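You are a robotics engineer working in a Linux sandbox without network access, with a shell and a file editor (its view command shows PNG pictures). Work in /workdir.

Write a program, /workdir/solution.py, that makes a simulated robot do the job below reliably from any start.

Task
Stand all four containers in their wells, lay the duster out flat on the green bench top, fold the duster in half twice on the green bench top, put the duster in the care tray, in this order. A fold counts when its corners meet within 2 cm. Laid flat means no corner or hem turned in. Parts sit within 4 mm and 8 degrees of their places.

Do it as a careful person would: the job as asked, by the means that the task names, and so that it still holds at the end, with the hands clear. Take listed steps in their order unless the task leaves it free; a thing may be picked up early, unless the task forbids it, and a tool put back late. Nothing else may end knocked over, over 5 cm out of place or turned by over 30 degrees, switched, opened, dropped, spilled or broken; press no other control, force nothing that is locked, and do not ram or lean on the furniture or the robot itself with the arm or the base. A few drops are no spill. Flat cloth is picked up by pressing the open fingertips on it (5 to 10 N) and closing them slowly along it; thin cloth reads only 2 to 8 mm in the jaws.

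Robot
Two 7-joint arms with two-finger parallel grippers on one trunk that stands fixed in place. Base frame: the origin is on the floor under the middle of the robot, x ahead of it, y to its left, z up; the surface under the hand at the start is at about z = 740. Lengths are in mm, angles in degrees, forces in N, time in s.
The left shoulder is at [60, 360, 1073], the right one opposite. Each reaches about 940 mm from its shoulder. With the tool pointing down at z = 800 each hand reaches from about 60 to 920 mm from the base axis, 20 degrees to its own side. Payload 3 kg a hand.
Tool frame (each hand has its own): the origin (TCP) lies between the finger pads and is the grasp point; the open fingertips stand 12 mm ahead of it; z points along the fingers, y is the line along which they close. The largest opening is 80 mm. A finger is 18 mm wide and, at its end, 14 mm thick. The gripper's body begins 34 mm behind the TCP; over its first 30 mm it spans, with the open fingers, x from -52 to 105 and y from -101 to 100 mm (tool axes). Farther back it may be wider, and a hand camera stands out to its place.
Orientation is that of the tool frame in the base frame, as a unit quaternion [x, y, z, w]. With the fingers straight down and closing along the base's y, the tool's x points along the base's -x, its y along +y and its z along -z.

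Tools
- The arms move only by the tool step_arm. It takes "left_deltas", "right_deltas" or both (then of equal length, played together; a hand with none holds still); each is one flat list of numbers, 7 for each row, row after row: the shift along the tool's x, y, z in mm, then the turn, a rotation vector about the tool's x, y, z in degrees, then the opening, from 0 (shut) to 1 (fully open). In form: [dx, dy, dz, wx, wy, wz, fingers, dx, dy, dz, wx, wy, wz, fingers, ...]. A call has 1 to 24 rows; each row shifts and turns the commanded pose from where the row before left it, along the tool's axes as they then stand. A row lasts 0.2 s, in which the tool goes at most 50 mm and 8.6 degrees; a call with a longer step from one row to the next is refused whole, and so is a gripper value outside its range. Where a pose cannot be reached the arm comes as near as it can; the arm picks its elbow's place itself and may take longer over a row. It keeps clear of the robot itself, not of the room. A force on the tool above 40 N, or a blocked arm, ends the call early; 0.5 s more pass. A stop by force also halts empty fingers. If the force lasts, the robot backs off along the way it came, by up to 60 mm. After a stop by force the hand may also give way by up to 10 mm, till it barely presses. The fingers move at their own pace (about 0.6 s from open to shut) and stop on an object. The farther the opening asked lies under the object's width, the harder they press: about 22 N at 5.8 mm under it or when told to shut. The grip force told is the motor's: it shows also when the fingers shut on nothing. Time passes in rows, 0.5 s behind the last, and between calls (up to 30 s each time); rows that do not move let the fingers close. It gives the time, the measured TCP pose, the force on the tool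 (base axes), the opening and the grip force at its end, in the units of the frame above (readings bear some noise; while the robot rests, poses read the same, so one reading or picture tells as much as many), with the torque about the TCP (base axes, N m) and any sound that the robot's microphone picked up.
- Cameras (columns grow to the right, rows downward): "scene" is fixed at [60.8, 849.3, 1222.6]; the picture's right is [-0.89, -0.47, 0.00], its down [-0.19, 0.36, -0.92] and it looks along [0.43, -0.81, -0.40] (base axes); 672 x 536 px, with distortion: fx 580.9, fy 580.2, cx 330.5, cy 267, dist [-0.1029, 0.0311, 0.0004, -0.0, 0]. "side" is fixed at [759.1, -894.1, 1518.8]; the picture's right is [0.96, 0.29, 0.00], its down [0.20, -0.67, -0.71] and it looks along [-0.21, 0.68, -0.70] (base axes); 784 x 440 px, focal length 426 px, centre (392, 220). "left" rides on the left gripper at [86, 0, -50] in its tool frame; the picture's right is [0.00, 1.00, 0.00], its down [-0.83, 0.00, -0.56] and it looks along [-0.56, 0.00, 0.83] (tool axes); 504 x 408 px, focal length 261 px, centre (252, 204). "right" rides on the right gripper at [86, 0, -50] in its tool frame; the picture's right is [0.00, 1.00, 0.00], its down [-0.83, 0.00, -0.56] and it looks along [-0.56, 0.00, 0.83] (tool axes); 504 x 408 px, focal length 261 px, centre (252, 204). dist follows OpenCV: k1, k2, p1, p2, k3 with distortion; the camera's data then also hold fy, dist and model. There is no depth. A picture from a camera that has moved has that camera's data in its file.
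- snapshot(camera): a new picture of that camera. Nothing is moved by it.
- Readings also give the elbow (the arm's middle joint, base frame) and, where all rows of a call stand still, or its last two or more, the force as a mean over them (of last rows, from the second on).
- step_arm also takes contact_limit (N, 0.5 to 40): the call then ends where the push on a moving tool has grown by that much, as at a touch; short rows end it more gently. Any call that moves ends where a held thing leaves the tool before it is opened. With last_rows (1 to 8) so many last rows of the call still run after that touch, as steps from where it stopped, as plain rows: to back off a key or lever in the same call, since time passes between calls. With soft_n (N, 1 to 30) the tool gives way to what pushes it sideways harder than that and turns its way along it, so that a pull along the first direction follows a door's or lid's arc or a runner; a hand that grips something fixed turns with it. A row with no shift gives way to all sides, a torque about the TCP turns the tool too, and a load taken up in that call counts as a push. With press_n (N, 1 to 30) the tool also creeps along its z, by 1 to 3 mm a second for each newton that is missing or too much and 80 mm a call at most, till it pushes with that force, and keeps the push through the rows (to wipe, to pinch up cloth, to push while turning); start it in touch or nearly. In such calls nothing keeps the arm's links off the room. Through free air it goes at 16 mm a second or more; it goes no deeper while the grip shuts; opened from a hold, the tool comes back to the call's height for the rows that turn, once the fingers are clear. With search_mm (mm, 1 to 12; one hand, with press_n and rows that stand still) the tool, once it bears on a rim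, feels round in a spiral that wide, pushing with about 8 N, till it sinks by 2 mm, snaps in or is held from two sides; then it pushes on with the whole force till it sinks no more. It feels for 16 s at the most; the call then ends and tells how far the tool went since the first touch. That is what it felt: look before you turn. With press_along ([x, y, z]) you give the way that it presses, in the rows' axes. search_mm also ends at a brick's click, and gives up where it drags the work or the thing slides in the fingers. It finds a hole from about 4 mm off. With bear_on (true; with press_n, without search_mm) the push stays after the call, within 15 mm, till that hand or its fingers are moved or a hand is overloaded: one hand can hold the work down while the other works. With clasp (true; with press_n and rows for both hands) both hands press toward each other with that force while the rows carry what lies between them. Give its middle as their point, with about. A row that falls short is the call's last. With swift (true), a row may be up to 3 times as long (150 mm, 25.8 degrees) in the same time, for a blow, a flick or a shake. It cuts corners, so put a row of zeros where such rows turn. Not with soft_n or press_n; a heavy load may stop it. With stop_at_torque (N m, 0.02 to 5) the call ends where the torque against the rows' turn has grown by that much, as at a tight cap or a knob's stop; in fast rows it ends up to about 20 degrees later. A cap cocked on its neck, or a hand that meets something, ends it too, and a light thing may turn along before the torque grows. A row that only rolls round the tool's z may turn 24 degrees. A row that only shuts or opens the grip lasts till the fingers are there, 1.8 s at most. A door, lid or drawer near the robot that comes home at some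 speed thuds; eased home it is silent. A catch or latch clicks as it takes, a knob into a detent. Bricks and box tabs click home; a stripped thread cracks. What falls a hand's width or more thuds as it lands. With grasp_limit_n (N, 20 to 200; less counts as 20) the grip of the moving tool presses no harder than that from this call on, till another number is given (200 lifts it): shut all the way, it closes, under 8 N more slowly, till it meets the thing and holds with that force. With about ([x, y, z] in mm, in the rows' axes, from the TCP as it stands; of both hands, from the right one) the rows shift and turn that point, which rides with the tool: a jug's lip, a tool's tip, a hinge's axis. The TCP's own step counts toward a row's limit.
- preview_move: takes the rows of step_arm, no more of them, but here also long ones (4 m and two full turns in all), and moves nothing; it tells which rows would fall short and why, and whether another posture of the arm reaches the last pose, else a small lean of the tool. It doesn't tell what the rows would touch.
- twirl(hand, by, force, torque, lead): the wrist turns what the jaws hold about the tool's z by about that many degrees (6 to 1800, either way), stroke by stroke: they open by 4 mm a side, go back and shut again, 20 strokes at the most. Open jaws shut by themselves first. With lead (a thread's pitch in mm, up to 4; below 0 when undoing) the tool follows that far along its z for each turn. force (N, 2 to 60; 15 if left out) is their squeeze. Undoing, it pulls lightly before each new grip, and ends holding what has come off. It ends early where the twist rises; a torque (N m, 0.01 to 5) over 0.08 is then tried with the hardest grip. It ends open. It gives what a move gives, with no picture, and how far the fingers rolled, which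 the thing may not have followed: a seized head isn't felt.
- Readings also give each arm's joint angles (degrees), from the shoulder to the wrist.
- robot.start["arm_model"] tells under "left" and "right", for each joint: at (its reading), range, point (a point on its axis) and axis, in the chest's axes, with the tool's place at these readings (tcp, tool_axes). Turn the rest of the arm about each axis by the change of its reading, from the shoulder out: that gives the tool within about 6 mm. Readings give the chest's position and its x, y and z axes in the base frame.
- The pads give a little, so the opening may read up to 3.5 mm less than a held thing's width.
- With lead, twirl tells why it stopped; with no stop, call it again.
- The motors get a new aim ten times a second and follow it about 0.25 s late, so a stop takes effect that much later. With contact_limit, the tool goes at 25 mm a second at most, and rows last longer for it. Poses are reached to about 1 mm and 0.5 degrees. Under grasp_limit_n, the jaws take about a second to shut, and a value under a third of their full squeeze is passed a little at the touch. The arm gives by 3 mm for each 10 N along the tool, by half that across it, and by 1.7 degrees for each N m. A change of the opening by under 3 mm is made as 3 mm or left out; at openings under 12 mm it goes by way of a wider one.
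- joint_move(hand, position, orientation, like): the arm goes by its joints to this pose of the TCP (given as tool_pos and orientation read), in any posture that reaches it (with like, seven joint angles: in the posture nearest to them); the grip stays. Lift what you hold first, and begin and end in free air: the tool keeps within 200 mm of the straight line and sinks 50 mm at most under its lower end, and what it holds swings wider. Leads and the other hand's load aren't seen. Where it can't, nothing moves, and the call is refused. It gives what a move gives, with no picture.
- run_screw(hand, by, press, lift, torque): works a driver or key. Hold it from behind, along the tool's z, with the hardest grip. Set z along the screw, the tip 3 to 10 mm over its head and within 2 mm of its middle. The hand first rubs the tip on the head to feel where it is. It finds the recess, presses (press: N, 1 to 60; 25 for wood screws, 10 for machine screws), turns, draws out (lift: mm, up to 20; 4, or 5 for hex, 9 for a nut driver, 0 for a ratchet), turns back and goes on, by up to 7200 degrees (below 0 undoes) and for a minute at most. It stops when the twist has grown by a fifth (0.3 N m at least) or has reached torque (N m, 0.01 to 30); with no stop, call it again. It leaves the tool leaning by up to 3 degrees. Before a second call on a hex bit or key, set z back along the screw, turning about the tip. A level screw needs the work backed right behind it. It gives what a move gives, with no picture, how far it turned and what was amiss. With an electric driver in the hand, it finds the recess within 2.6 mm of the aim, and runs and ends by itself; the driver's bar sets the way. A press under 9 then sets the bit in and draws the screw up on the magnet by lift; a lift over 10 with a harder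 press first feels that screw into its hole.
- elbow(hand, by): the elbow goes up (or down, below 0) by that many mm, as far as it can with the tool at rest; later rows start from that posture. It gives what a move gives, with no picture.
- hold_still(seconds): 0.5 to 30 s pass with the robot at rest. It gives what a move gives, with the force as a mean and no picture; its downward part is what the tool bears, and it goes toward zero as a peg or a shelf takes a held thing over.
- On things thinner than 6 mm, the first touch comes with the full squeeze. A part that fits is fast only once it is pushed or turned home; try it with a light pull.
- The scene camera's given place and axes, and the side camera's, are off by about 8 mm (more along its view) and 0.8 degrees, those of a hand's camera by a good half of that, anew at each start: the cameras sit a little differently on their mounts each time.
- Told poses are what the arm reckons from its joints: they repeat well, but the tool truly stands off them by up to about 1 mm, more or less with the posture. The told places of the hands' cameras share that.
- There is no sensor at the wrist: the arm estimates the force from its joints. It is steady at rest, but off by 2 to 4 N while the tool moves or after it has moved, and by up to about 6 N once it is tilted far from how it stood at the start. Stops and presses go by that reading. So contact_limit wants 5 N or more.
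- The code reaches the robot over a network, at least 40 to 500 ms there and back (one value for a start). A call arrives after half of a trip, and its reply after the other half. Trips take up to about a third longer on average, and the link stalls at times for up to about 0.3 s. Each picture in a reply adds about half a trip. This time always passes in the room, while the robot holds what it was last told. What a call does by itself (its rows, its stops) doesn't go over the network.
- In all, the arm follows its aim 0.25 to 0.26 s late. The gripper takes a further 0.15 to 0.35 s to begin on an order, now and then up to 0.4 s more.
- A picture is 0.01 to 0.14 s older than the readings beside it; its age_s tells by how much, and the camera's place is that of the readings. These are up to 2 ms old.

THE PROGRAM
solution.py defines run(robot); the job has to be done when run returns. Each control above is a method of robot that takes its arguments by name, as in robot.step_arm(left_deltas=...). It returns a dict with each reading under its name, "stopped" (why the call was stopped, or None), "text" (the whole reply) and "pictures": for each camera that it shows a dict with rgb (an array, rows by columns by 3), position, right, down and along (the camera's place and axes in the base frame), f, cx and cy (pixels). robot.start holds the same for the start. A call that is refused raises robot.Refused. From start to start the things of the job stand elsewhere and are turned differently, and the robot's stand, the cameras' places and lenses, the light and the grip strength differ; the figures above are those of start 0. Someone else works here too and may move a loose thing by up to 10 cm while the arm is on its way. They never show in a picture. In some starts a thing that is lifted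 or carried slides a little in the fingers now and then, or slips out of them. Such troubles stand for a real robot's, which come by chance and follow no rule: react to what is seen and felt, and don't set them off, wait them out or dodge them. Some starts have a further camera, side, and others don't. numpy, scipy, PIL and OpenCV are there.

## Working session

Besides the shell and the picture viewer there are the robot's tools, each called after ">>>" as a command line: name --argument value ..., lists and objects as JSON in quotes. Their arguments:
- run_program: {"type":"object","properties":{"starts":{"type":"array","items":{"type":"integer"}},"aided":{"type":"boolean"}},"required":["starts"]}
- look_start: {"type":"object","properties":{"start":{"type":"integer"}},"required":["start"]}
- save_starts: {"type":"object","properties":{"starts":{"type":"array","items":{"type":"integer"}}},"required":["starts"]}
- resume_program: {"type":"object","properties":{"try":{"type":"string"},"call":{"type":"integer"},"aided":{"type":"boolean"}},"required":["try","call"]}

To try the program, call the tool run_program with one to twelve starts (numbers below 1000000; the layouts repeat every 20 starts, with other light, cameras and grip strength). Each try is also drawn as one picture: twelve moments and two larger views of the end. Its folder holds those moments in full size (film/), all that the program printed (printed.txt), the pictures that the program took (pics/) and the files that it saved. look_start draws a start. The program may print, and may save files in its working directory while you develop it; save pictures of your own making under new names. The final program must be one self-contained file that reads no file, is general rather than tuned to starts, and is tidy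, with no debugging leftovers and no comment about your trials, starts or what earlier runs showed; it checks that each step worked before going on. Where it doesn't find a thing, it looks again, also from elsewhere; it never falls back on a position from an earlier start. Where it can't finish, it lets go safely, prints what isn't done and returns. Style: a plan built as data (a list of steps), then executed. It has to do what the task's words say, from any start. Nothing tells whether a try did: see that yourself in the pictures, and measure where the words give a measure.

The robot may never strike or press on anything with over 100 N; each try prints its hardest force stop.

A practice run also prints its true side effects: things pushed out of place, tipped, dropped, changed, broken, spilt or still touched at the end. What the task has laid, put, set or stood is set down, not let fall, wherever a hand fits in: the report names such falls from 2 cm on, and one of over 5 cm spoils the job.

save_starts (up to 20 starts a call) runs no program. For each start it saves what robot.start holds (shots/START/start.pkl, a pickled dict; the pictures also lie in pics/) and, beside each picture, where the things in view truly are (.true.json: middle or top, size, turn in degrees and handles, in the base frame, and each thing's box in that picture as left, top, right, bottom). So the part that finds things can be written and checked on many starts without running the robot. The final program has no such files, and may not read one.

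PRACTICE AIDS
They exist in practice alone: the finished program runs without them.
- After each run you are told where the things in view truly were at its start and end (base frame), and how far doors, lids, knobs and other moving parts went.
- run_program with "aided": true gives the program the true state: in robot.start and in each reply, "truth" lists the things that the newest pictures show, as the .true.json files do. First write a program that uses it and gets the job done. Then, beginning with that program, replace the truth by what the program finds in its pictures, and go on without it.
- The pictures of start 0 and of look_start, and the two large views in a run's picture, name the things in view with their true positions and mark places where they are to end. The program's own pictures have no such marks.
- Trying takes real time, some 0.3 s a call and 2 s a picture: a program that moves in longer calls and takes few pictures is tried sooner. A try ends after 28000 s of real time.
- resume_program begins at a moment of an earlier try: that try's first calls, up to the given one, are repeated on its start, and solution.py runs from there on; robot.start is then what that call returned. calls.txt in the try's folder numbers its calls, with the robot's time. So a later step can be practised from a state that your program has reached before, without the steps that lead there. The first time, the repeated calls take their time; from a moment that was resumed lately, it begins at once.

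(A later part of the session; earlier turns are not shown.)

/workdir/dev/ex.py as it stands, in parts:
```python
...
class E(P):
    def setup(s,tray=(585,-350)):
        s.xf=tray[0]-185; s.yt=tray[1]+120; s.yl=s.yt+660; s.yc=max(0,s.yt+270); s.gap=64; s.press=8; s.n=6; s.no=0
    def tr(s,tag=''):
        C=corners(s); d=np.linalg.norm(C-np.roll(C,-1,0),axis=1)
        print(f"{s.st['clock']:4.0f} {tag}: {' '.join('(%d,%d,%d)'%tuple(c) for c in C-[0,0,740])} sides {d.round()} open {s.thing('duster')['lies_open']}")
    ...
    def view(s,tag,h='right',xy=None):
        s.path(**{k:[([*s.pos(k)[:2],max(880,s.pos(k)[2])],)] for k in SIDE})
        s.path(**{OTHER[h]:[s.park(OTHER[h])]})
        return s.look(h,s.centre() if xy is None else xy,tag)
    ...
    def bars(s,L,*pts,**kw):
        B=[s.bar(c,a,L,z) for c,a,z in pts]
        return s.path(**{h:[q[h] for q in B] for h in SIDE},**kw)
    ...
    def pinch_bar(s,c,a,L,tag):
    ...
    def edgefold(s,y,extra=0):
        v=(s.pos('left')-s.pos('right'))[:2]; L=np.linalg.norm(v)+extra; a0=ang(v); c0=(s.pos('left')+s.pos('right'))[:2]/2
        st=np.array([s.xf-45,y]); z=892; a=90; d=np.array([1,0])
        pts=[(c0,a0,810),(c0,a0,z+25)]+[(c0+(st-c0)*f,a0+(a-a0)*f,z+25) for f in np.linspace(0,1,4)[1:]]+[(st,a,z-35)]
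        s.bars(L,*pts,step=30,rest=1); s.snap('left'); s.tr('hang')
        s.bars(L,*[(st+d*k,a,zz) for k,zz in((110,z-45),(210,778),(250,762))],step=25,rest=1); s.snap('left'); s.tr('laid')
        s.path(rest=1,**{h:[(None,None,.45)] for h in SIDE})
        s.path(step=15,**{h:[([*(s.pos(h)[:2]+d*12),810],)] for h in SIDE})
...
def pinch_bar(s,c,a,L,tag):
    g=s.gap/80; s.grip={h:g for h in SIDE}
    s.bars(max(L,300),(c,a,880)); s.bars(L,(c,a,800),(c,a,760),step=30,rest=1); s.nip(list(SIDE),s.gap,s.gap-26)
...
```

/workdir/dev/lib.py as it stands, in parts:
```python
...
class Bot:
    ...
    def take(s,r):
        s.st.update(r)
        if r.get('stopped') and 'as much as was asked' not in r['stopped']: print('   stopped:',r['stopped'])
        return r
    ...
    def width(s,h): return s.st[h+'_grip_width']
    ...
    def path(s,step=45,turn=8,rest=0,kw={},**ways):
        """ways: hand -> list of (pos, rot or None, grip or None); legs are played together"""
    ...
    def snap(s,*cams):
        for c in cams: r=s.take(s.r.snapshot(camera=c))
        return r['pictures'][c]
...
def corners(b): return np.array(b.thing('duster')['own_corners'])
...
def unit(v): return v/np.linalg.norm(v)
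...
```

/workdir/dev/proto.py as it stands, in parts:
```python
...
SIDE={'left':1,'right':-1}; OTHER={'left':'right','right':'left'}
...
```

```bash
cd /workdir; cat dev/proto.py; cat dev/ex.py; cat dev/grid.py; ls runs
```

```text
from lib import *
import os,json
SIDE={'left':1,'right':-1}; OTHER={'left':'right','right':'left'}
class P(Bot):
    def setup(s):
        t=s.thing('care tray')['centre']; s.xf=t[0]-185; s.yt=t[1]+120; s.yl=s.yt+660; s.yc=max(0,s.yt+270)
        s.no=int(os.getcwd().split('start')[-1])
    def log(s,**k): open('log.jsonl','a').write(json.dumps(k,default=lambda a:np.round(a,1).tolist())+'\n')
    def clear(s):
        for k,n in enumerate(['light oil bottle','wax stick','grease tub','metal polish pot']):
            hz=69 if k==0 else 42
            for _ in range(2):
                c=np.array(s.thing(n)['centre']); d=s.thing(n)['size'][0]
                if c[2]<755: break
                R=ori(-90,0,0)
                s.go('left',[c[0],c[1],890],R,(d+24)/80); s.go('left',[c[0],c[1],740+hz],step=35,rest=1); s.go('left',g=0)
                q=[s.xf+30+k*55,s.yl-26]
                r=s.path(left=[([c[0],c[1],890],),([*q,890],),([*q,742+hz],)],step=35,rest=1)
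                s.go('left',g=(d+20)/80); s.go('left',s.pos('left')+[0,0,110])
                if not r['stopped']: break
    def park(s,h): return ([430,SIDE[h]*470,1050],ori(-SIDE[h]*60),1)
    def look(s,h,xy,tag,pts=None):
        sh=np.array([60,SIDE[h]*360]); d=np.array(xy)-sh; xy=sh+d*min(1,690/np.linalg.norm(d))
        p=over(s,h,xy,1130); o=outline(p); s.pic=p; s.show(tag)
        if pts is None: draw(s,p,tag)
        return o
    def pinches(s,jobs,tag,gap=None,press=None):
        gap=gap or s.gap; press=press or s.press; g=gap/80
        s.path(**{h:[([*xy,870],ori(yaw_for(h,r)),g)] for h,(xy,r) in jobs.items()})
        s.path(step=30,rest=1,**{h:[([*xy,775],),([*xy,760],)] for h,(xy,r) in jobs.items()})
        err={h:s.pos(h)[:2]-jobs[h][0] for h in jobs}
        rows=[0,0,0,0,0,0,g]*8
        s.take(s.r.step_arm(**{h+'_deltas':rows for h in jobs},press_n=press))
        pre={h:(s.pos(h)[2],s.force(h)[2],s.rot(h).inv().apply(s.st[h+'_ft_torque'])[0]) for h in jobs}
        rows=[]
        for i in range(1,s.n+1): rows+=[0,0,0,0,0,0,g*(1-i/s.n)]
        rows+=[0]*7*2
        s.take(s.r.step_arm(**{h+'_deltas':rows for h in jobs},press_n=press))
        for h in jobs: s.grip[h]=0
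        w={h:s.width(h) for h in jobs}
        s.path(step=8,rest=1,**{h:[(s.pos(h)+[0,0,24],)] for h in jobs})
        for h in jobs:
            s.log(tag=tag,h=h,gap=gap,press=press,n=s.n,pre=pre[h],w0=w[h],w=s.width(h),err=err[h])
            print('   pinch',tag,h,jobs[h][0],'err',err[h],'z,F,T',np.round(pre[h],2),'w',w[h],s.width(h))
        return all(s.width(h)>.6 for h in jobs)
    def release(s,*H,g=.6,up=110):
        s.path(rest=1,**{h:[(None,None,g)] for h in H}); s.path(step=25,**{h:[(s.pos(h)+[0,0,up],)] for h in H})
    def kite(s,h):
        k=SIDE[h]; x=s.xf+110; y=k*360-k*min(np.sqrt(735**2-(x-60)**2),360+(230 if k<0 else -s.yt-60))
        R=ori(-k*90); p=s.pos(h)
        s.path(**{h:[([p[0],p[1],900],),([x,y,1165],R)]},step=35,rest=2); s.show('hang')
        s.path(**{h:[([x+5,y+k*30,1130],),([x+50,y+k*380,800],),([x+60,y+k*450,785],)]},step=25)
        return s.width(h)>.6
    def lay(s,L,away,depth=290):
        near=s.xf+np.interp(s.xf,[400,500],[70,30]); z=740+depth+25
        def pose(h,x,zz):
            tilt=np.clip((x-690)/4,0,28)*np.clip((zz-790)/150,0,1)
            return ([x,s.yc+SIDE[h]*L/2,zz],Rot.from_euler('y',-tilt,degrees=True)*ori(-SIDE[h]*90))
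        if away: xs=[near-50,near-25,near+depth-50,near+depth-5]
        else: xs=[near+depth+50,near+depth+25,near+55,near+10]
        zs=[z,z-25,785,760]
        mid=(s.pos('left')+s.pos('right'))/2; v=(s.pos('left')-s.pos('right'))[:2]; a0=ang(v)-90; L0=np.linalg.norm(v)
        ways={h:[] for h in SIDE}
        for h in SIDE:
            y0=ang(-s.rot(h).apply([1,0,0])); y0=(y0+SIDE[h]*90+180)%360-180
            ways[h].append(([*s.pos(h)[:2],880],))
            for f in(.33,.66):
                c=mid[:2]*(1-f)+np.array([min(xs[0],680),s.yc])*f
                ways[h].append(([*(c+SIDE[h]*dirv(90+a0*(1-f))*(L0*(1-f)+L*f-10)/2),880+(z-880)*min(1,f*1.5)],ori(-SIDE[h]*90+y0*(1-f))))
            ways[h].append(pose(h,xs[0],zs[0]))
        r=s.path(step=30,rest=3,**ways); s.show('hang2'); print('   at',s.pos('left'),s.pos('right'))
        if min(s.width(h) for h in SIDE)<.6: return False
        s.path(step=22,**{h:[pose(h,x,zz) for x,zz in zip(xs[1:],zs[1:])] for h in SIDE}); s.show('laid'); print('   at',s.pos('left'),s.pos('right'))
        return True
    def drop(s):
        H=[h for h in SIDE if s.width(h)>.6 and s.grip[h]==0]
        if H:
            s.path(step=30,**{h:[([*s.pos(h)[:2],775],)] for h in H}); s.release(*H)
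        s.path(**{h:[([*s.pos(h)[:2],max(900,s.pos(h)[2])],),s.park(h)] for h in SIDE})
    def centre(s): return np.array(s.thing('duster')['centre'][:2])
    def flat(s):
        C=corners(s); d=np.linalg.norm(C-np.roll(C,1,0),axis=1); print('   sides',d)
        return d.min()>285 and s.thing('duster')['lies_open']>.93
    def hem_jobs(s,o,a,b,gap,inset=(13,13)):
        t=unit(b-a); n=np.array([-t[1],t[0]]); n=n if n@(o.mean(0)-a)>0 else -n
        pa=spot(o,a+t*inset[0]+n*(gap/2+8),t,gap); pb=spot(o,b-t*inset[1]+n*(gap/2+8),t,gap)
        if pa[1]<pb[1]: pa,pb=pb,pa
        t=unit(pa-pb); away=np.array([t[1],-t[0]])@n<0
        return {'left':(pa,t),'right':(pb,t)},away
    def spread(s):
        h='right'
        s.path(**{k:[s.park(k)] for k in SIDE})
        for rnd in range(4):
            h='right' if s.centre()[1]<40 else 'left'
            o=s.look(h,s.centre(),'heap'); c=o.mean(0); C=corners(s)
            tip=o[np.argmax(np.linalg.norm(o-c,axis=1)-.2*SIDE[OTHER[h]]*o[:,1])]; r=unit(c-tip)
            if not s.pinches({h:(spot(o,tip+r*20,r,s.gap),r)},'heap'): s.drop(); continue
            for k in range(3):
                if not s.kite(h): break
                g=OTHER[h]; A=s.pos(h)[:2]
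                o=s.look(g,A-[40,SIDE[h]*310],'kite'); tip=o[np.argmax(np.linalg.norm(o-A,axis=1))]; ln=np.linalg.norm(tip-A); print('   kite length',ln)
                r=unit(A-tip)
                if ln>345: break
                if not s.pinches({g:(spot(o,tip+r*20,r,s.gap),r)},'tip'): break
                s.release(h); s.path(**{h:[s.park(h)]}); h=g
            if s.width(h)<.6 or ln<=345: s.drop(); continue
            ok=False
            for k in range(2):
                d=np.linalg.norm(o-tip,axis=1); cand=o[abs(d-135)<2]; Q=cand[np.argmax(cand[:,0]*(1,-1)[k])]; r=unit(Q-A); Q=spot(o,Q,r,s.gap)
                ok=s.pinches({g:(Q,r)},'Q')
                if ok: break
                s.release(g); o=s.look(g,A-[40,SIDE[h]*310],'kite')
            if not ok or not s.lay(np.linalg.norm(Q-A),True,265): s.drop(); continue
            A=s.pos(h)[:2]; s.drop(); o=s.look(g,s.centre(),'S3')
            D=o[np.argmin(o[:,0])]; cand=o[(abs(np.linalg.norm(o-D,axis=1)-255)<3)]
            if not len(cand): s.drop(); continue
            E=cand[np.argmin(np.linalg.norm(cand-A,axis=1))]
            jobs,away=s.hem_jobs(o,D,E,s.gap,(13,0))
            for k in range(3):
                s.path(**{g:[s.park(g)]})
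                if not s.pinches(jobs,'hem%d'%k) or not s.lay(np.linalg.norm(jobs['left'][0]-jobs['right'][0])-3,away,270): s.drop(); break
                s.drop(); o=s.look(g,s.centre(),'S4_%d'%k)
                if s.flat(): return True
                sg=-1 if away else 1
                jobs,away=s.hem_jobs(o,o[np.argmax(o@[sg,1])],o[np.argmax(o@[sg,-1])],s.gap)
            s.drop()
        return False
from proto import *
class E(P):
    def setup(s,tray=(585,-350)):
        s.xf=tray[0]-185; s.yt=tray[1]+120; s.yl=s.yt+660; s.yc=max(0,s.yt+270); s.gap=64; s.press=8; s.n=6; s.no=0
    def tr(s,tag=''):
        C=corners(s); d=np.linalg.norm(C-np.roll(C,-1,0),axis=1)
        print(f"{s.st['clock']:4.0f} {tag}: {' '.join('(%d,%d,%d)'%tuple(c) for c in C-[0,0,740])} sides {d.round()} open {s.thing('duster')['lies_open']}")
    def show(s,tag=''): s.tr(tag)
    def open_pressed(s,H,g,n=6,press=6,shift=(0,0,0)):
        rows={h:[0]*7*3 for h in H}
        for h in H:
            d=s.rot(h).inv().apply(shift)/n
            for i in range(1,n+1): rows[h]+=[*d,0,0,0,g*i/n]
            rows[h]+=[0,0,0,0,0,0,g]*2; s.grip[h]=g
        s.take(s.r.step_arm(**{h+'_deltas':[float(v) for v in rows[h]] for h in H},press_n=press))
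    def wipe(s,moves,press=5,step=12,wait=4):
        n=int(np.ceil(max(np.linalg.norm(m) for m in moves.values())/step)); rows={}
        for h,m in moves.items():
            d=s.rot(h).inv().apply([*m,0])/n; rows[h]=[[0,0,0,0,0,0,s.grip[h]]]*wait+[[*d,0,0,0,s.grip[h]]]*n
        for a in range(0,n+wait,24):
            s.take(s.r.step_arm(**{h+'_deltas':[float(v) for r in rows[h][a:a+24] for v in r] for h in moves},press_n=press))
    def view(s,tag,h='right',xy=None):
        s.path(**{k:[([*s.pos(k)[:2],max(880,s.pos(k)[2])],)] for k in SIDE})
        s.path(**{OTHER[h]:[s.park(OTHER[h])]})
        return s.look(h,s.centre() if xy is None else xy,tag)
    def pinch_at(s,jobs,tag):
        """jobs: hand -> (xy, yaw)"""
        g=s.gap/80
        s.path(**{h:[([*xy,850],ori(y),g)] for h,(xy,y) in jobs.items()})
        s.path(step=30,rest=1,**{h:[([*xy,775],),([*xy,759],)] for h,(xy,r) in jobs.items()})
        rows=[0,0,0,0,0,0,g]*7
        for i in range(1,s.n+1): rows+=[0,0,0,0,0,0,g*(1-i/s.n)]
        rows+=[0]*7*2
        s.take(s.r.step_arm(**{h+'_deltas':rows for h in jobs},press_n=s.press))
        for h in jobs: s.grip[h]=0
        print('  pinch',tag,[(s.pos(h),s.width(h)) for h in jobs])
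    def foldlay(s,H,d,half=158,shift=(0,0),back=60):
        """lift by the ridge and lay along d"""
        P={h:s.pos(h)[:2]+shift for h in H}; z=740+half-s.gap/2+12
        s.path(step=25,rest=2,**{h:[([*s.pos(h)[:2],800],),([*(P[h]-d*back),z+20],)] for h in H}); s.snap(H[0]); s.tr('hang')
        n=half-s.gap/2
        s.path(step=15,rest=1,**{h:[([*(P[h]+d*(a-back)),zz],) for a,zz in((45,z-15),(n+15,775),(n+35,762))] for h in H}); s.snap(H[0]); s.tr('laid')
        s.path(rest=1,**{h:[(None,None,.45)] for h in H})
        s.path(step=15,**{h:[([*(s.pos(h)[:2]+d*12),810],)] for h in H})
    def foldlay(s,H,d,half=158,shift=(0,0),back=100):
        P={h:s.pos(h)[:2]+shift for h in H}; z=740+half-6
        s.path(step=25,rest=4,**{h:[([*s.pos(h)[:2],810],),([*(P[h]-d*back*.3),z+25],),([*(P[h]-d*back),z+25],)] for h in H}); s.snap(H[0]); s.tr('hang')
        s.path(step=25,rest=1,**{h:[([*(P[h]+d*(a-back)),zz],) for a,zz in((80,z-20),(185,780),(215,762))] for h in H}); s.snap(H[0]); s.tr('laid')
        s.path(rest=1,**{h:[(None,None,.45)] for h in H})
        s.path(step=15,**{h:[([*(s.pos(h)[:2]+d*12),810],)] for h in H})
    def bar(s,c,a,L,z):
        return {h:([*(np.array(c)+SIDE[h]*dirv(a)*L/2),z],ori(a-180*(h=='left'))) for h in SIDE}
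    def bars(s,L,*pts,**kw):
        B=[s.bar(c,a,L,z) for c,a,z in pts]
        return s.path(**{h:[q[h] for q in B] for h in SIDE},**kw)
    def fold(s,end,a,sg,extra=0):
        """lift by the ridge, turn to angle a, lay so that the spine ends at end, travelling along sg*normal"""
        v=(s.pos('left')-s.pos('right'))[:2]; L=np.linalg.norm(v)+extra; a0=ang(v); c0=(s.pos('left')+s.pos('right'))[:2]/2
        d=dirv(a-90)*sg; st=np.array(end)-d*235; z=892
        pts=[(c0,a0,810),(c0,a0,z+25)]+[(c0+(st-c0)*f,a0+(a-a0)*f,z+25) for f in np.linspace(0,1,7)[1:]]
        s.bars(L,*pts,step=30,rest=5); s.snap('left'); s.tr('hang')
        s.bars(L,*[(st+d*k,a,zz) for k,zz in((80,z-20),(185,780),(215,762))],step=25,rest=1); s.snap('left'); s.tr('laid')
        s.path(rest=1,**{h:[(None,None,.45)] for h in SIDE})
        s.path(step=15,**{h:[([*(s.pos(h)[:2]+d*12),810],)] for h in SIDE})
    lean=0
    def bar(s,c,a,L,z):
        return {h:([*(np.array(c)+SIDE[h]*dirv(a)*L/2),z],ori(a-180*(h=='left'),s.lean)) for h in SIDE}
    def pinch_bar(s,c,a,L,tag):
        g=s.gap/80; s.grip={h:g for h in SIDE}
        s.bars(max(L,300),(c,a,880)); s.bars(L,(c,a,800),(c,a,760),step=30,rest=1)
        rows=[0,0,0,0,0,0,g]*7
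        for i in range(1,s.n+1): rows+=[0,0,0,0,0,0,g*(1-i/s.n)]
        rows+=[0]*7*2
        s.take(s.r.step_arm(left_deltas=rows,right_deltas=rows,press_n=s.press))
        s.grip={h:0 for h in SIDE}
        print('  pinch',tag,[(s.pos(h),s.width(h)) for h in SIDE])
    def edgefold(s,y,extra=0):
        v=(s.pos('left')-s.pos('right'))[:2]; L=np.linalg.norm(v)+extra; a0=ang(v); c0=(s.pos('left')+s.pos('right'))[:2]/2
        st=np.array([s.xf-45,y]); z=892; a=90; d=np.array([1,0])
        pts=[(c0,a0,810),(c0,a0,z+25)]+[(c0+(st-c0)*f,a0+(a-a0)*f,z+25) for f in np.linspace(0,1,4)[1:]]+[(st,a,z-35)]
        s.bars(L,*pts,step=30,rest=1); s.snap('left'); s.tr('hang')
        s.bars(L,*[(st+d*k,a,zz) for k,zz in((110,z-45),(210,778),(250,762))],step=25,rest=1); s.snap('left'); s.tr('laid')
        s.path(rest=1,**{h:[(None,None,.45)] for h in SIDE})
        s.path(step=15,**{h:[([*(s.pos(h)[:2]+d*12),810],)] for h in SIDE})
    def turn(s,c0,a0,c1,a1,L=220):
        s.grip={h:.9 for h in SIDE}
        s.bars(L,(c0,a0,850),(c0,a0,759),step=35,rest=1)
        n=20; B=[s.bar(c0,a0,L,759)]*4+[s.bar(np.array(c0)+(np.array(c1)-c0)*k/n,a0+(a1-a0)*k/n,L,759) for k in range(1,n+1)]
        rows={h:s.rows(h,[(np.array(q[h][0]),q[h][1],.9) for q in B]) for h in SIDE}
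        s.take(s.r.step_arm(**{h+'_deltas':[float(v) for r in rows[h] for v in r] for h in SIDE},press_n=5))
        s.snap('left'); s.tr('turned'); print(s.pos('left'),s.pos('right'))
        s.bars(L,(c1,a1,830),step=30)
        s.bars(300,(c1,(a1+90)/2,900))
def layer_test(robot,variants):
    b=E(robot); b.setup(); b.snap('right'); h='right'
    def gath():
        C=corners(b); d=np.linalg.norm(C-np.roll(C,-1,0),axis=1); return d[[0,2]]
    for k,(press,gap,n,inset,lean) in enumerate(variants):
        C=corners(b)[:,:2]; t=unit(C[2]-C[3]); nn=np.array([t[1],-t[0]]); g=gap/80
        q=[C[3]+t*62,C[2]-t*62,(C[2]+C[3])/2][k]+nn*inset; g0=gath()
        b.go(h,[*q,820],ori(ang(nn),lean),g); b.go(h,[*q,760+lean/5],step=30,rest=1)
        rows=[0,0,0,0,0,0,g]*7
        for i in range(1,n+1): rows+=[0,0,0,0,0,0,g*(1-i/n)]
        rows+=[0]*7*2
        for a in range(0,len(rows),168): b.take(robot.step_arm(right_deltas=rows[a:a+168],press_n=press))
        b.grip[h]=0; b.snap(h)
        print(variants[k],'gather bottom,top',g0-gath(),'w',b.width(h))
        b.go(h,b.pos(h)+[0,0,4]); b.go(h,g=.25,rest=1); b.go(h,b.pos(h)+[0,0,60]); b.snap(h)
def bar(s,c,a,L,z):
    ln=s.lean if isinstance(s.lean,dict) else {h:s.lean for h in SIDE}
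    return {h:([*(np.array(c)+SIDE[h]*dirv(a)*L/2),z],ori(a-180*(h=='left'),ln[h])) for h in SIDE}
E.bar=bar
def nip(s,H,gap=74,to=32,press=9,rise=7.5):
    g=gap/80; rows=[0,0,0,0,0,0,g]*7
    for i in range(1,7): rows+=[0,0,0,0,0,0,(gap+(to-gap)*i/6)/80]
    rows+=[0,0,0,0,0,0,to/80]*2
    s.take(s.r.step_arm(**{h+'_deltas':rows for h in H},press_n=press))
    rows=[0,0,-rise,0,0,0,to/80]+[0,0,0,0,0,0,to/80]*2+[0,0,0,0,0,0,to/160]+[0]*7*2
    s.take(s.r.step_arm(**{h+'_deltas':rows for h in H}))
    for h in H: s.grip[h]=0
    print('  nip',[(s.pos(h),s.width(h),s.force(h)[2]) for h in H])
E.nip=nip
def pinch_bar(s,c,a,L,tag):
    g=s.gap/80; s.grip={h:g for h in SIDE}
    s.bars(max(L,300),(c,a,880)); s.bars(L,(c,a,800),(c,a,760),step=30,rest=1); s.nip(list(SIDE),s.gap,s.gap-26)
E.pinch_bar=pinch_bar
def nip2(s,H,gap,press=9,n=6):
    g=gap/80; rows=[0,0,0,0,0,0,g]*7
    for i in range(1,n+1): rows+=[0,0,0,0,0,0,g*(1-i/n)]
    rows+=[0]*14
    s.take(s.r.step_arm(**{h+'_deltas':rows for h in H},press_n=press))
    for h in H: s.grip[h]=0
    print('  nip',[(s.pos(h),s.width(h)) for h in H])
E.nip2=nip2
def pinch_bar(s,c,a,L,tag):
    g=s.gap/80; s.grip={h:g for h in SIDE}
    s.bars(max(L,300),(c,a,880)); s.bars(L,(c,a,800),(c,a,760),step=30,rest=1); s.nip2(list(SIDE),s.gap,s.press)
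E.pinch_bar=pinch_bar
import sys,glob,os
from PIL import Image, ImageDraw
# usage: grid.py run ncols scale pattern...
run=sorted(glob.glob('/workdir/runs/'+sys.argv[1]+'*'))[-1]; n=int(sys.argv[2]); sc=float(sys.argv[3])
fs=[]
for p in sys.argv[4:]:
    f=sorted(glob.glob(f'{run}/pics/{p}*.png')) or sorted(glob.glob(f'{run}/{p}*.png')) or sorted(glob.glob(f'{run}/{p}*.jpg'))
    fs+=[x for x in f if not (os.path.basename(x).startswith('000_') and not p.startswith('000'))]
ims=[]; Image.new("RGB",(8,8)).save("/workdir/dev/v.png")
for f in fs:
    im=Image.open(f).convert('RGB'); k=sc*408/im.height; im=im.resize((int(im.width*k),int(im.height*k)),Image.LANCZOS); ImageDraw.Draw(im).text((4,4),os.path.basename(f)[:-4],fill=(255,0,0)); ims.append(im)
rows=[ims[i:i+n] for i in range(0,len(ims),n)]
M=Image.new('RGB',(max(sum(i.width for i in r) for r in rows),sum(r[0].height for r in rows)))
y=0
for r in rows:
    x=0
    for im in r: M.paste(im,(x,y)); x+=im.width
    y+=r[0].height
M.save('/workdir/dev/v.png'); print(M.size,len(ims))
002_start0
003_start0
004_start0
005_start0
006_start0
007_start0
008_start0
009_start0
010_start15
010_start17
010_start3
010_start7
011_start0
011_start1
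011_start10
011_start11
011_start2
011_start3
011_start4
011_start5
011_start6
011_start7
011_start8
011_start9
012_start4
013_start4
014_start4
015_start4
016_start4
017_start4
018_start4
019_start4
020_start4
021_start4
022_start4
023_start4
024_start4
025_start4
026_start4
027_start4
028_start4
029_start4
030_start4
```

```bash
cd /workdir; python dev/grid.py 030 3 1 0; ls runs/030_start4 runs/030_start4/pics runs/030_start4/film; cat runs/030_start4/printed.txt
```

```text
runs/030_start4:
calls.txt
d01_f2.png
film
film.png
pics
printed.txt
solution.py

runs/030_start4/film:
00_298s.png
01_298s.png
02_315s.png
03_315s.png
04_315s.png
05_315s.png
06_332s.png
07_332s.png
08_332s.png
09_332s.png
10_333s.png
11_333s.png

runs/030_start4/pics:
157_right.json
157_right.png
158_right.json
158_right.png
163_left.json
163_left.png
166_left.json
166_left.png
168_left.json
168_left.png
176_right.json
176_right.png
  nip [(array([544.7,  72.7, 755. ]), 2.4), (array([578.2, -55.8, 754.3]), 2.8)]
 312 pinched: (409,53,1) (678,122,2) (672,123,6) (407,54,5) sides [278.   7. 274.   5.] open 0.46
   stopped: stopped in row 5 (left hand): the arm was blocked (arm near the other arm); the commanded pose is now the measured one
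 315 hang: (470,66,1) (613,104,2) (606,106,7) (468,67,5) sides [148.   9. 143.   5.] open 0.26
 319 laid: (467,71,1) (628,64,1) (631,68,2) (479,78,4) sides [161.   5. 152.  14.] open 0.24
   stopped: stopped in row 2 (left hand): the arm was blocked (arm near the other arm); the commanded pose is now the measured one
 332 f2: (456,70,1) (613,69,2) (615,72,6) (467,77,5) sides [157.   5. 148.  14.] open 0.25Traceback (most recent call last):
  File "/workdir/dev/grid.py", line 13, in <module>
    M=Image.new('RGB',(max(sum(i.width for i in r) for r in rows),sum(r[0].height for r in rows)))
                       ~~~^^^^^^^^^^^^^^^^^^^^^^^^^^^^^^^^^^^^^^^
ValueError: max() iterable argument is empty
```

View /workdir/start0/pics/000_scene.png

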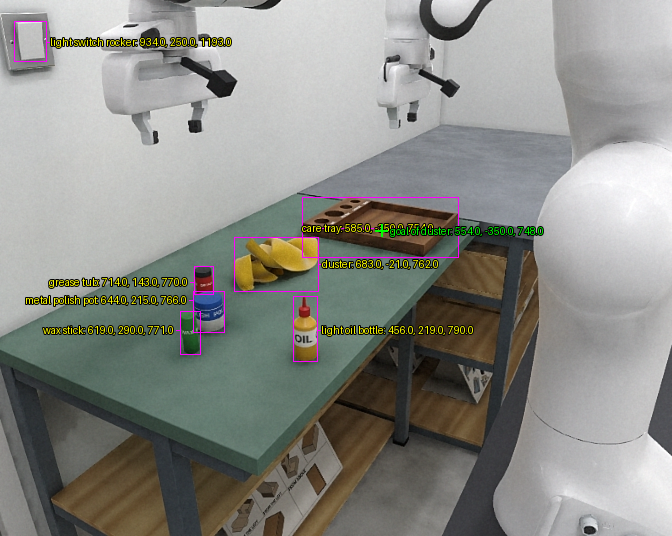

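```bash
cd /workdir; python dev/grid.py 030 3 1 163 166 168 176 d01; cat runs/025_start4/solution.py; cat runs/020_start4/solution.py; cat runs/020_start4/printed.txt runs/022_start4/printed.txt runs/025_start4/printed.txt
```

```text
(1512, 816) 5
import sys; sys.path.insert(0,'/workdir/dev')
from ex import *
def run(robot):
    b=E(robot); b.setup(); b.snap('right'); H=['left','right']
    C=corners(b)[:,:2]; l=(C[1]+C[2])/2; r=(C[0]+C[3])/2; t=unit(l-r); n=np.array([t[1],-t[0]]); m=(l+r)/2
    b.turn(m+n*79,ang(t),(b.xf+160,10),15,276); b.view('t')
    C=corners(b)[:,:2]; l=(C[1]+C[2])/2; r=(C[0]+C[3])/2; t=unit(l-r); n=np.array([t[1],-t[0]]); m=(l+r)/2
    b.go('right',[500,-200,950],ori(45)); b.gap=74; b.press=13; b.lean={'left':0,'right':5}
    b.pinch_bar(m+n*80,ang(-n),136,'f2'); b.snap('left'); b.tr('pinched')
    b.edgefold(0)
    b.bars(300,((b.xf+200,0),90,900))
    b.view('f2')
import sys; sys.path.insert(0,'/workdir/dev')
from ex import *
def run(robot):
    b=E(robot); b.setup(); b.snap('right'); H=['left','right']
    C=corners(b)[:,:2]; l=(C[1]+C[2])/2; r=(C[0]+C[3])/2; t=unit(l-r); n=np.array([t[1],-t[0]]); m=(l+r)/2
    b.lean=12
    b.go('right',[500,-150,950],ori(45))
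    b.pinch_bar(m+n*76,ang(-n),136,'f2')
    b.edgefold(-40,4)
    b.bars(300,((b.xf+200,0),90,900))
    b.bars(136,((300,0),90,917),((205,0),90,917),((205,0),90,857)); print(b.pos('left'),b.pos('right'))
    b.bars(136,((205,-100),90,857)); print(b.pos('left'),b.pos('right'))
    b.bars(300,((400,0),90,950))
    b.view('f2')
  pinch f2 [(array([587.9, 188.7, 756.9]), 3.6), (array([590.5,  57. , 755.7]), 3.2)]
 314 hang: (348,37,-38) (373,39,-33) (386,39,-29) (320,37,-30) sides [26. 14. 66. 29.] open 0.07
 318 laid: (474,38,3) (489,43,2) (495,49,1) (473,42,4) sides [16.  9. 23.  4.] open 0.24
[204.1  68.5 857.9] [205.8 -66.1 857.8]
[205.   35.6 858.1] [206.2 -80.5 857.4]
 339 f2: (470,38,1) (489,43,2) (495,50,1) (467,40,3) sides [20.  9. 30.  4.] open 0.26
  pinch f1 [(array([573.2, 186.4, 754. ]), 2.4), (array([582.7, -93.8, 753.8]), 2.4)]
 261 hang: (368,-140,-36) (363,177,-38) (349,176,-36) (354,-141,-36) sides [317.  14. 317.  14.] open 0.08
 265 laid: (471,-139,1) (472,179,1) (469,177,5) (470,-141,5) sides [318.   5. 318.   5.] open 0.47
 276 f1: (471,-138,1) (471,179,1) (469,177,6) (470,-140,4) sides [317.   6. 317.   4.] open 0.52
   stopped: stopped in row 18 (right hand): the arm was blocked; the commanded pose is now the measured one
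 286 turned: (389,-24,1) (642,169,1) (639,169,3) (387,-24,4) sides [318.   4. 317.   4.] open 0.53
[651.7  76.1 754.9] [474.1 -60.1 755. ]
   stopped: stopped in row 2 (left hand): the arm was blocked (arm near the other arm); the commanded pose is now the measured one
 297 t: (390,-24,1) (642,168,1) (639,168,4) (388,-24,4) sides [317.   4. 316.   4.] open 0.53
  pinch f2 [(array([522.5,  62. , 755.1]), 2.8), (array([604.5, -43.2, 754.2]), 3.2)]
 321 hang: (397,9,1) (444,-8,1) (382,64,-28) (340,74,-36) sides [50. 99. 44. 94.] open 0.14
 325 laid: (445,-25,7) (498,-1,1) (474,66,1) (467,65,5) sides [58. 71.  8. 93.] open 0.25
 338 f2: (440,-23,4) (498,0,2) (473,69,1) (466,69,4) sides [62. 73.  8. 96.] open 0.26
 288 turned: (388,45,1) (694,126,1) (691,128,6) (386,47,5) sides [317.   6. 316.   5.] open 0.52
[693.   45.  755.1] [427.5 -25.7 755.4]
 298 t: (388,45,1) (694,126,1) (691,128,6) (386,46,4) sides [317.   6. 316.   4.] open 0.52
  pinch f2 [(array([545.3,  71.9, 755.5]), 4.4), (array([579.9, -54.9, 754.3]), 2.8)]
 320 pinched: (412,43,1) (671,116,2) (654,118,8) (410,41,5) sides [269.  18. 256.   5.] open 0.42
 325 hang: (343,85,-41) (344,84,-41) (376,95,-18) (327,73,-36) sides [ 1. 41. 57. 21.] open 0.09
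 329 laid: (473,91,2) (475,92,1) (505,108,1) (474,83,7) sides [ 2. 34. 40.  9.] open 0.25
 342 f2: (471,90,2) (473,91,1) (503,108,1) (471,83,7) sides [ 2. 34. 41.  9.] open 0.27
```

View /workdir/dev/v.png

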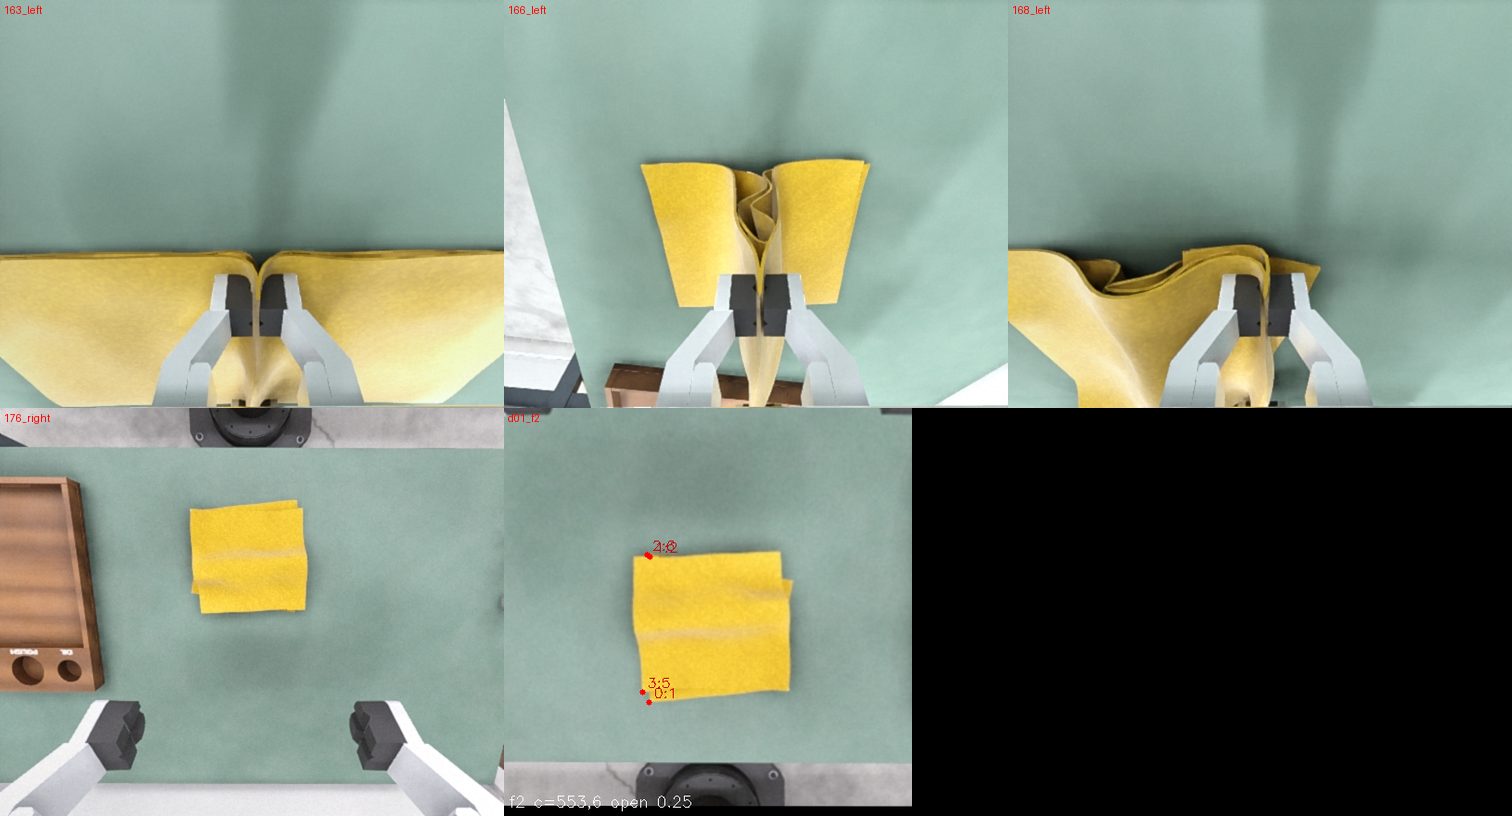

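```bash
cd /workdir; cat >> dev/ex.py <<'E'
def start_f2(robot,gap=46,press=10,lean=(0,12),L=138,off=80):
    b=E(robot); b.setup(); b.snap('right')
    C=corners(b)[:,:2]; l=(C[1]+C[2])/2; r=(C[0]+C[3])/2; t=unit(l-r); n=np.array([t[1],-t[0]]); m=(l+r)/2
    b.go('right',[500,-200,950],ori(45)); b.gap=gap; b.press=press; b.lean={'left':lean[0],'right':lean[1]}
    b.c=m+n*off; b.a=ang(-n); b.L=L
    return b
def end_f2(b,extra=0):
    b.edgefold(0,extra)
    b.bars(300,((b.xf+200,0),90,900))
    b.view('f2')
E
cat > solution.py <<'E'
import sys; sys.path.insert(0,'/workdir/dev')
from ex import *
def run(robot):
    b=start_f2(robot); h='left'
    b.pinch_bar(b.c,b.a,b.L,'f2'); b.snap(h); b.tr('pinched')
    b.bars(b.L,(b.c,b.a,777),step=8,rest=1); b.snap(h); b.tr('up')
    b.go(h,g=.55,rest=2); b.snap(h)
    b.go(h,[*b.pos(h)[:2],759],step=8,rest=1); b.snap(h); b.tr('down')
    b.go(h,g=.3); b.go(h,g=0,rest=2); b.snap(h); b.tr('again'); print(b.width(h))
    b.bars(b.L,(b.c,b.a,820),step=15,rest=1); b.snap(h); b.tr('up')
    end_f2(b)
E
```

```text
(no output)
```

>>> resume_program --try "025_start4" --call 116 --aided true

```text
start 4: the program ran to its end; ended at 356 s after 28 calls; force stops 0; side effects: none; picture: runs/031_start4/film.png
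truly, at the start (base frame, mm): light oil bottle middle [764.0, 28.0, 790.0], turned -125.0 degrees; metal polish pot middle [679.0, 311.0, 766.0], turned -30.0 degrees; grease tub middle [585.0, 169.0, 770.0], turned 25.0 degrees; wax stick middle [575.0, 347.0, 771.0], turned -132.0 degrees; duster middle [690.0, -43.0, 760.0], its own corners [[676.0, -68.0, 741.0], [673.0, 66.0, 742.0], [662.0, -48.0, 817.0], [657.0, -173.0, 741.0]], 23% lying open; green bench top top [660.0, -35.0, 740.0], turned 90.0 degrees; care tray top [554.0, -350.0, 748.0], turned 90.0 degrees; care tray middle [585.0, -350.0, 754.0], turned -90.0 degrees
truly, at the end (base frame, mm): light oil bottle middle [430.0, 403.0, 790.0], turned -126.0 degrees; metal polish pot middle [597.0, 406.0, 766.0], turned -30.0 degrees; grease tub middle [523.0, 404.0, 770.0], turned 26.0 degrees; wax stick middle [481.0, 405.0, 771.0], turned -134.0 degrees; duster middle [553.0, 13.0, 745.0], its own corners [[476.0, 90.0, 741.0], [482.0, 94.0, 741.0], [511.0, 106.0, 741.0], [491.0, 94.0, 747.0]], 28% lying open; green bench top top [660.0, -35.0, 740.0], turned 90.0 degrees; care tray top [554.0, -350.0, 748.0], turned 90.0 degrees; light switch rocker middle [933.0, 250.0, 1193.0], turned to 7.0 degrees (shut -7.0, open 7.0)
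truly, parts that move: light switch rocker turns from -7 (shut) to 7 (open) degrees: 7 at the start, 7 to 7 on the way, 7 at the end
  nip [(array([543. ,  74.6, 755.1]), 2.4), (array([578.1, -54.7, 755.2]), 3.2)]
 313 pinched: (401,46,1) (686,120,2) (672,123,6) (406,52,4) sides [294.  15. 275.   8.] open 0.47
 316 up: (403,46,1) (684,117,2) (669,119,7) (409,51,4) sides [290.  16. 269.   8.] open 0.46
 320 down: (405,45,1) (682,116,2) (668,118,7) (411,50,4) sides [286.  15. 266.   8.] open 0.46
 324 again: (412,53,1) (671,121,2) (653,124,6) (423,63,4) sides [268.  19. 238.  15.] open 0.44
3.6
 327 up: (440,63,1) (638,118,2) (621,120,6) (453,73,3) sides [205.  18. 174.  17.] open 0.35
 332 hang: (365,75,-40) (374,78,-37) (382,90,-12) (338,88,-14) sides [10. 29. 44. 40.] open 0.07
 336 laid: (474,88,1) (480,92,1) (508,105,1) (491,92,8) sides [ 7. 31. 23. 19.] open 0.25
 355 f2: (476,90,1) (482,94,1) (511,106,1) (491,94,7) sides [ 7. 31. 24. 17.] open 0.28
```

```bash
cd /workdir; python dev/grid.py 031 4 .9 1 d01
```

```text
(1812, 1101) 12
```

View /workdir/dev/v.png

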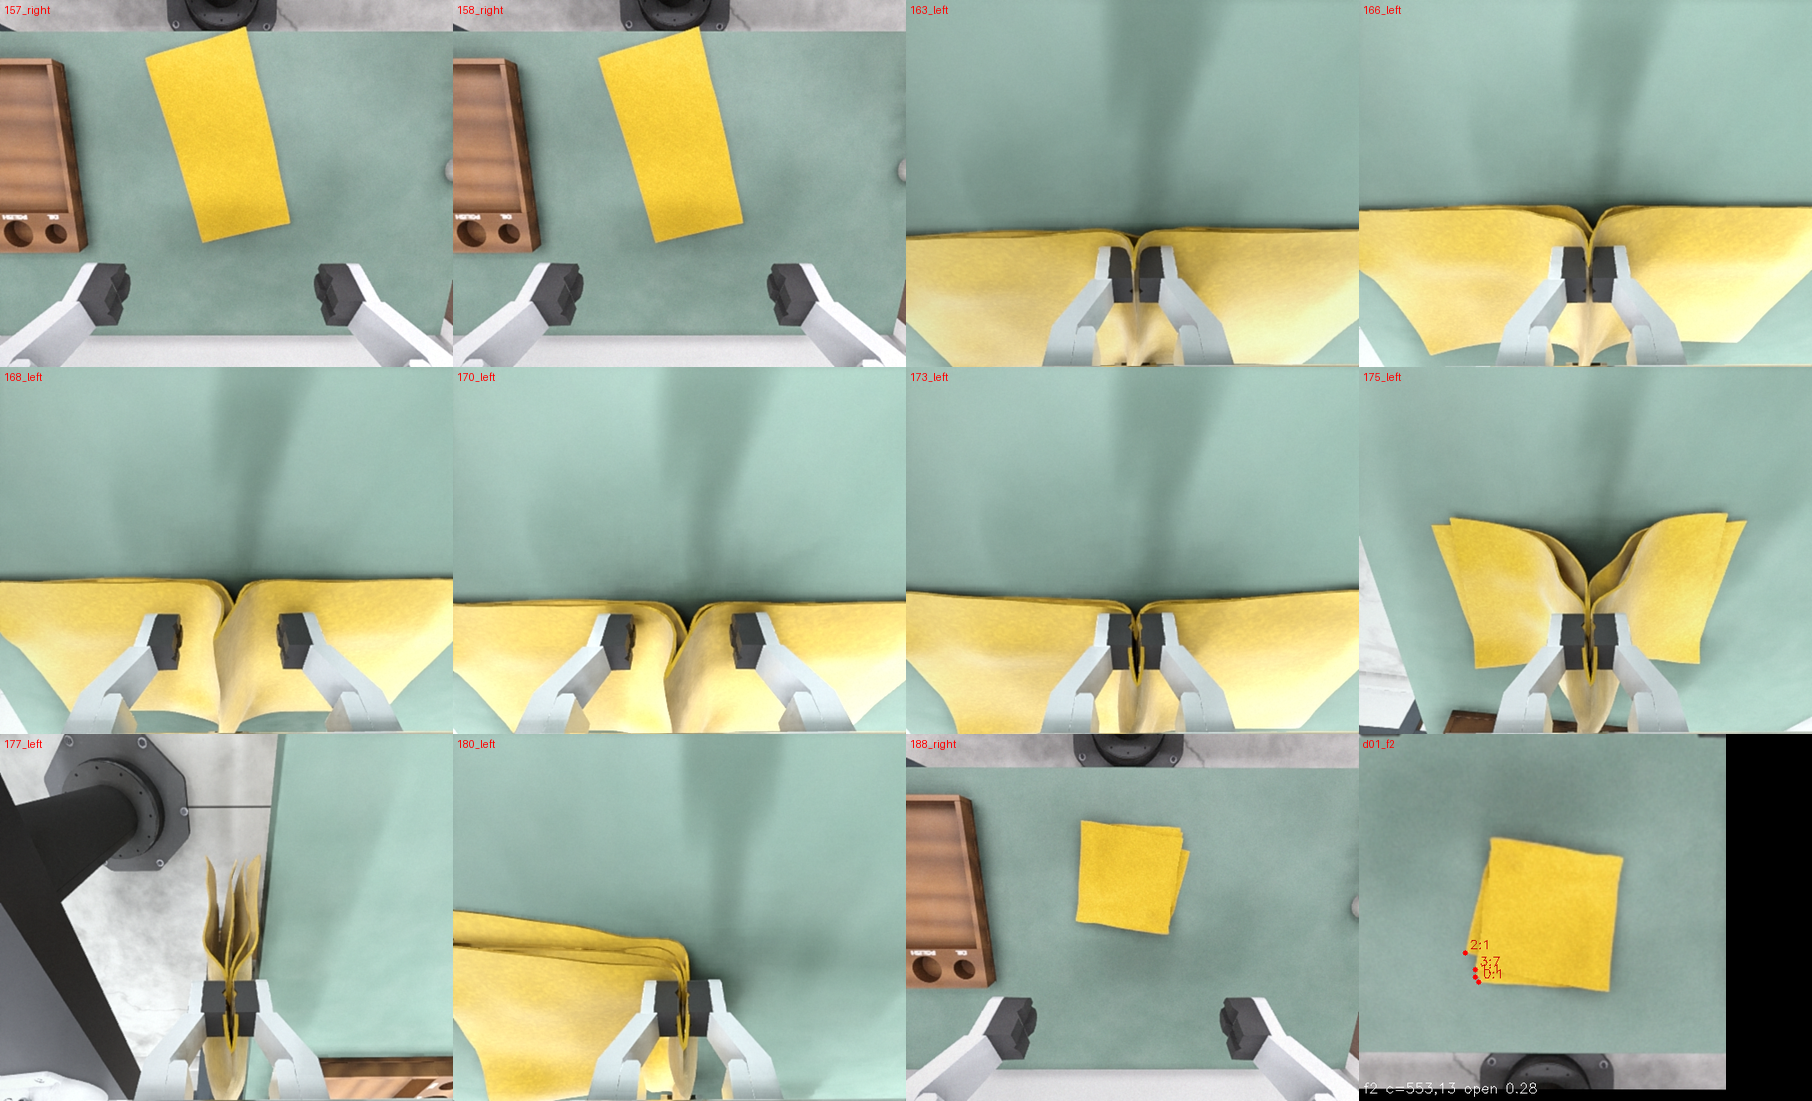

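```bash
cd /workdir; cat >> dev/ex.py <<'E'
def stroke(s,H,a,b,press,n=6,wait=7):
    rows=[0,0,0,0,0,0,a/80]*wait
    for i in range(1,n+1): rows+=[0,0,0,0,0,0,(a+(b-a)*i/n)/80]
    rows+=[0,0,0,0,0,0,b/80]*3
    s.take(s.r.step_arm(**{h+'_deltas':rows for h in H},press_n=press))
    for h in H: s.grip[h]=b/80
E.stroke=stroke
E
cat > solution.py <<'E'
import sys; sys.path.insert(0,'/workdir/dev')
from ex import *
def run(robot):
    b=start_f2(robot,lean=(0,10),L=136); h='left'; H=list(SIDE)
    b.grip={k:1 for k in H}
    b.bars(300,(b.c,b.a,880)); b.bars(b.L,(b.c,b.a,800),(b.c,b.a,760),step=30,rest=1)
    b.stroke(H,80,42,10); b.snap(h); b.tr('s1')
    b.bars(b.L,(b.c,b.a,766),step=8,rest=1); b.grip={k:1 for k in H}; b.bars(b.L,(b.c,b.a,766),rest=2); b.snap(h); b.tr('open')
    b.bars(b.L,(b.c,b.a,760),step=8)
    b.stroke(H,80,42,10); b.snap(h); b.tr('s2')
    b.bars(b.L,(b.c,b.a,761),step=8,rest=1); b.snap(h)
    b.path(**{k:[(None,None,g) for g in(.4,.3,.2,.1,0,0,0)] for k in H}); b.snap(h); b.tr('shut'); print(b.width(h),b.width('right'))
    b.bars(b.L,(b.c,b.a,820),step=15,rest=1); b.snap(h); b.tr('up')
    end_f2(b)
E
```

```text
(no output)
```

>>> resume_program --try "025_start4" --call 116 --aided true

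```text
start 4: the program ran to its end; ended at 354 s after 29 calls; force stops 0; side effects: none; picture: runs/032_start4/film.png
truly, at the start (base frame, mm): light oil bottle middle [764.0, 28.0, 790.0], turned -125.0 degrees; metal polish pot middle [679.0, 311.0, 766.0], turned -30.0 degrees; grease tub middle [585.0, 169.0, 770.0], turned 25.0 degrees; wax stick middle [575.0, 347.0, 771.0], turned -132.0 degrees; duster middle [690.0, -43.0, 760.0], its own corners [[676.0, -68.0, 741.0], [673.0, 66.0, 742.0], [662.0, -48.0, 817.0], [657.0, -173.0, 741.0]], 23% lying open; green bench top top [660.0, -35.0, 740.0], turned 90.0 degrees; care tray top [554.0, -350.0, 748.0], turned 90.0 degrees; care tray middle [585.0, -350.0, 754.0], turned -90.0 degrees
truly, at the end (base frame, mm): light oil bottle middle [430.0, 403.0, 790.0], turned -126.0 degrees; metal polish pot middle [597.0, 406.0, 766.0], turned -30.0 degrees; grease tub middle [523.0, 404.0, 770.0], turned 26.0 degrees; wax stick middle [481.0, 405.0, 771.0], turned -134.0 degrees; duster middle [569.0, 10.0, 745.0], its own corners [[487.0, 79.0, 742.0], [488.0, 78.0, 741.0], [520.0, 95.0, 741.0], [485.0, 78.0, 746.0]], 27% lying open; green bench top top [660.0, -35.0, 740.0], turned 90.0 degrees; care tray top [554.0, -350.0, 748.0], turned 90.0 degrees; light switch rocker middle [933.0, 250.0, 1193.0], turned to 7.0 degrees (shut -7.0, open 7.0)
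truly, parts that move: light switch rocker turns from -7 (shut) to 7 (open) degrees: 7 at the start, 7 to 7 on the way, 7 at the end
 313 s1: (407,52,1) (683,121,2) (673,123,7) (405,53,4) sides [284.  11. 277.   4.] open 0.47
 316 open: (407,53,1) (684,120,2) (672,123,7) (405,54,4) sides [285.  13. 276.   4.] open 0.46
 323 s2: (427,58,1) (667,115,2) (655,118,6) (425,59,4) sides [247.  13. 237.   4.] open 0.41
 329 shut: (425,57,1) (650,123,2) (629,125,8) (423,58,4) sides [234.  22. 217.   4.] open 0.39
5.2 3.2
   stopped: stopped in row 5 (left hand): the arm was blocked (arm near the other arm); the commanded pose is now the measured one
 331 up: (447,63,1) (626,118,2) (604,120,7) (445,64,4) sides [187.  23. 169.   4.] open 0.32
 336 hang: (354,84,-18) (356,84,-18) (382,92,8) (335,82,-15) sides [ 2. 38. 53. 19.] open 0.07
 341 laid: (487,79,2) (488,78,1) (520,95,1) (485,78,6) sides [ 2. 36. 39.  5.] open 0.21
 354 f2: (487,79,2) (488,78,1) (520,95,1) (485,78,6) sides [ 2. 36. 39.  5.] open 0.27
```

```bash
cd /workdir; rm -f runs/032*/pics/157*; python dev/grid.py 032 4 .9 16 17 18 19 d01
```

```text
(1812, 1101) 10
```

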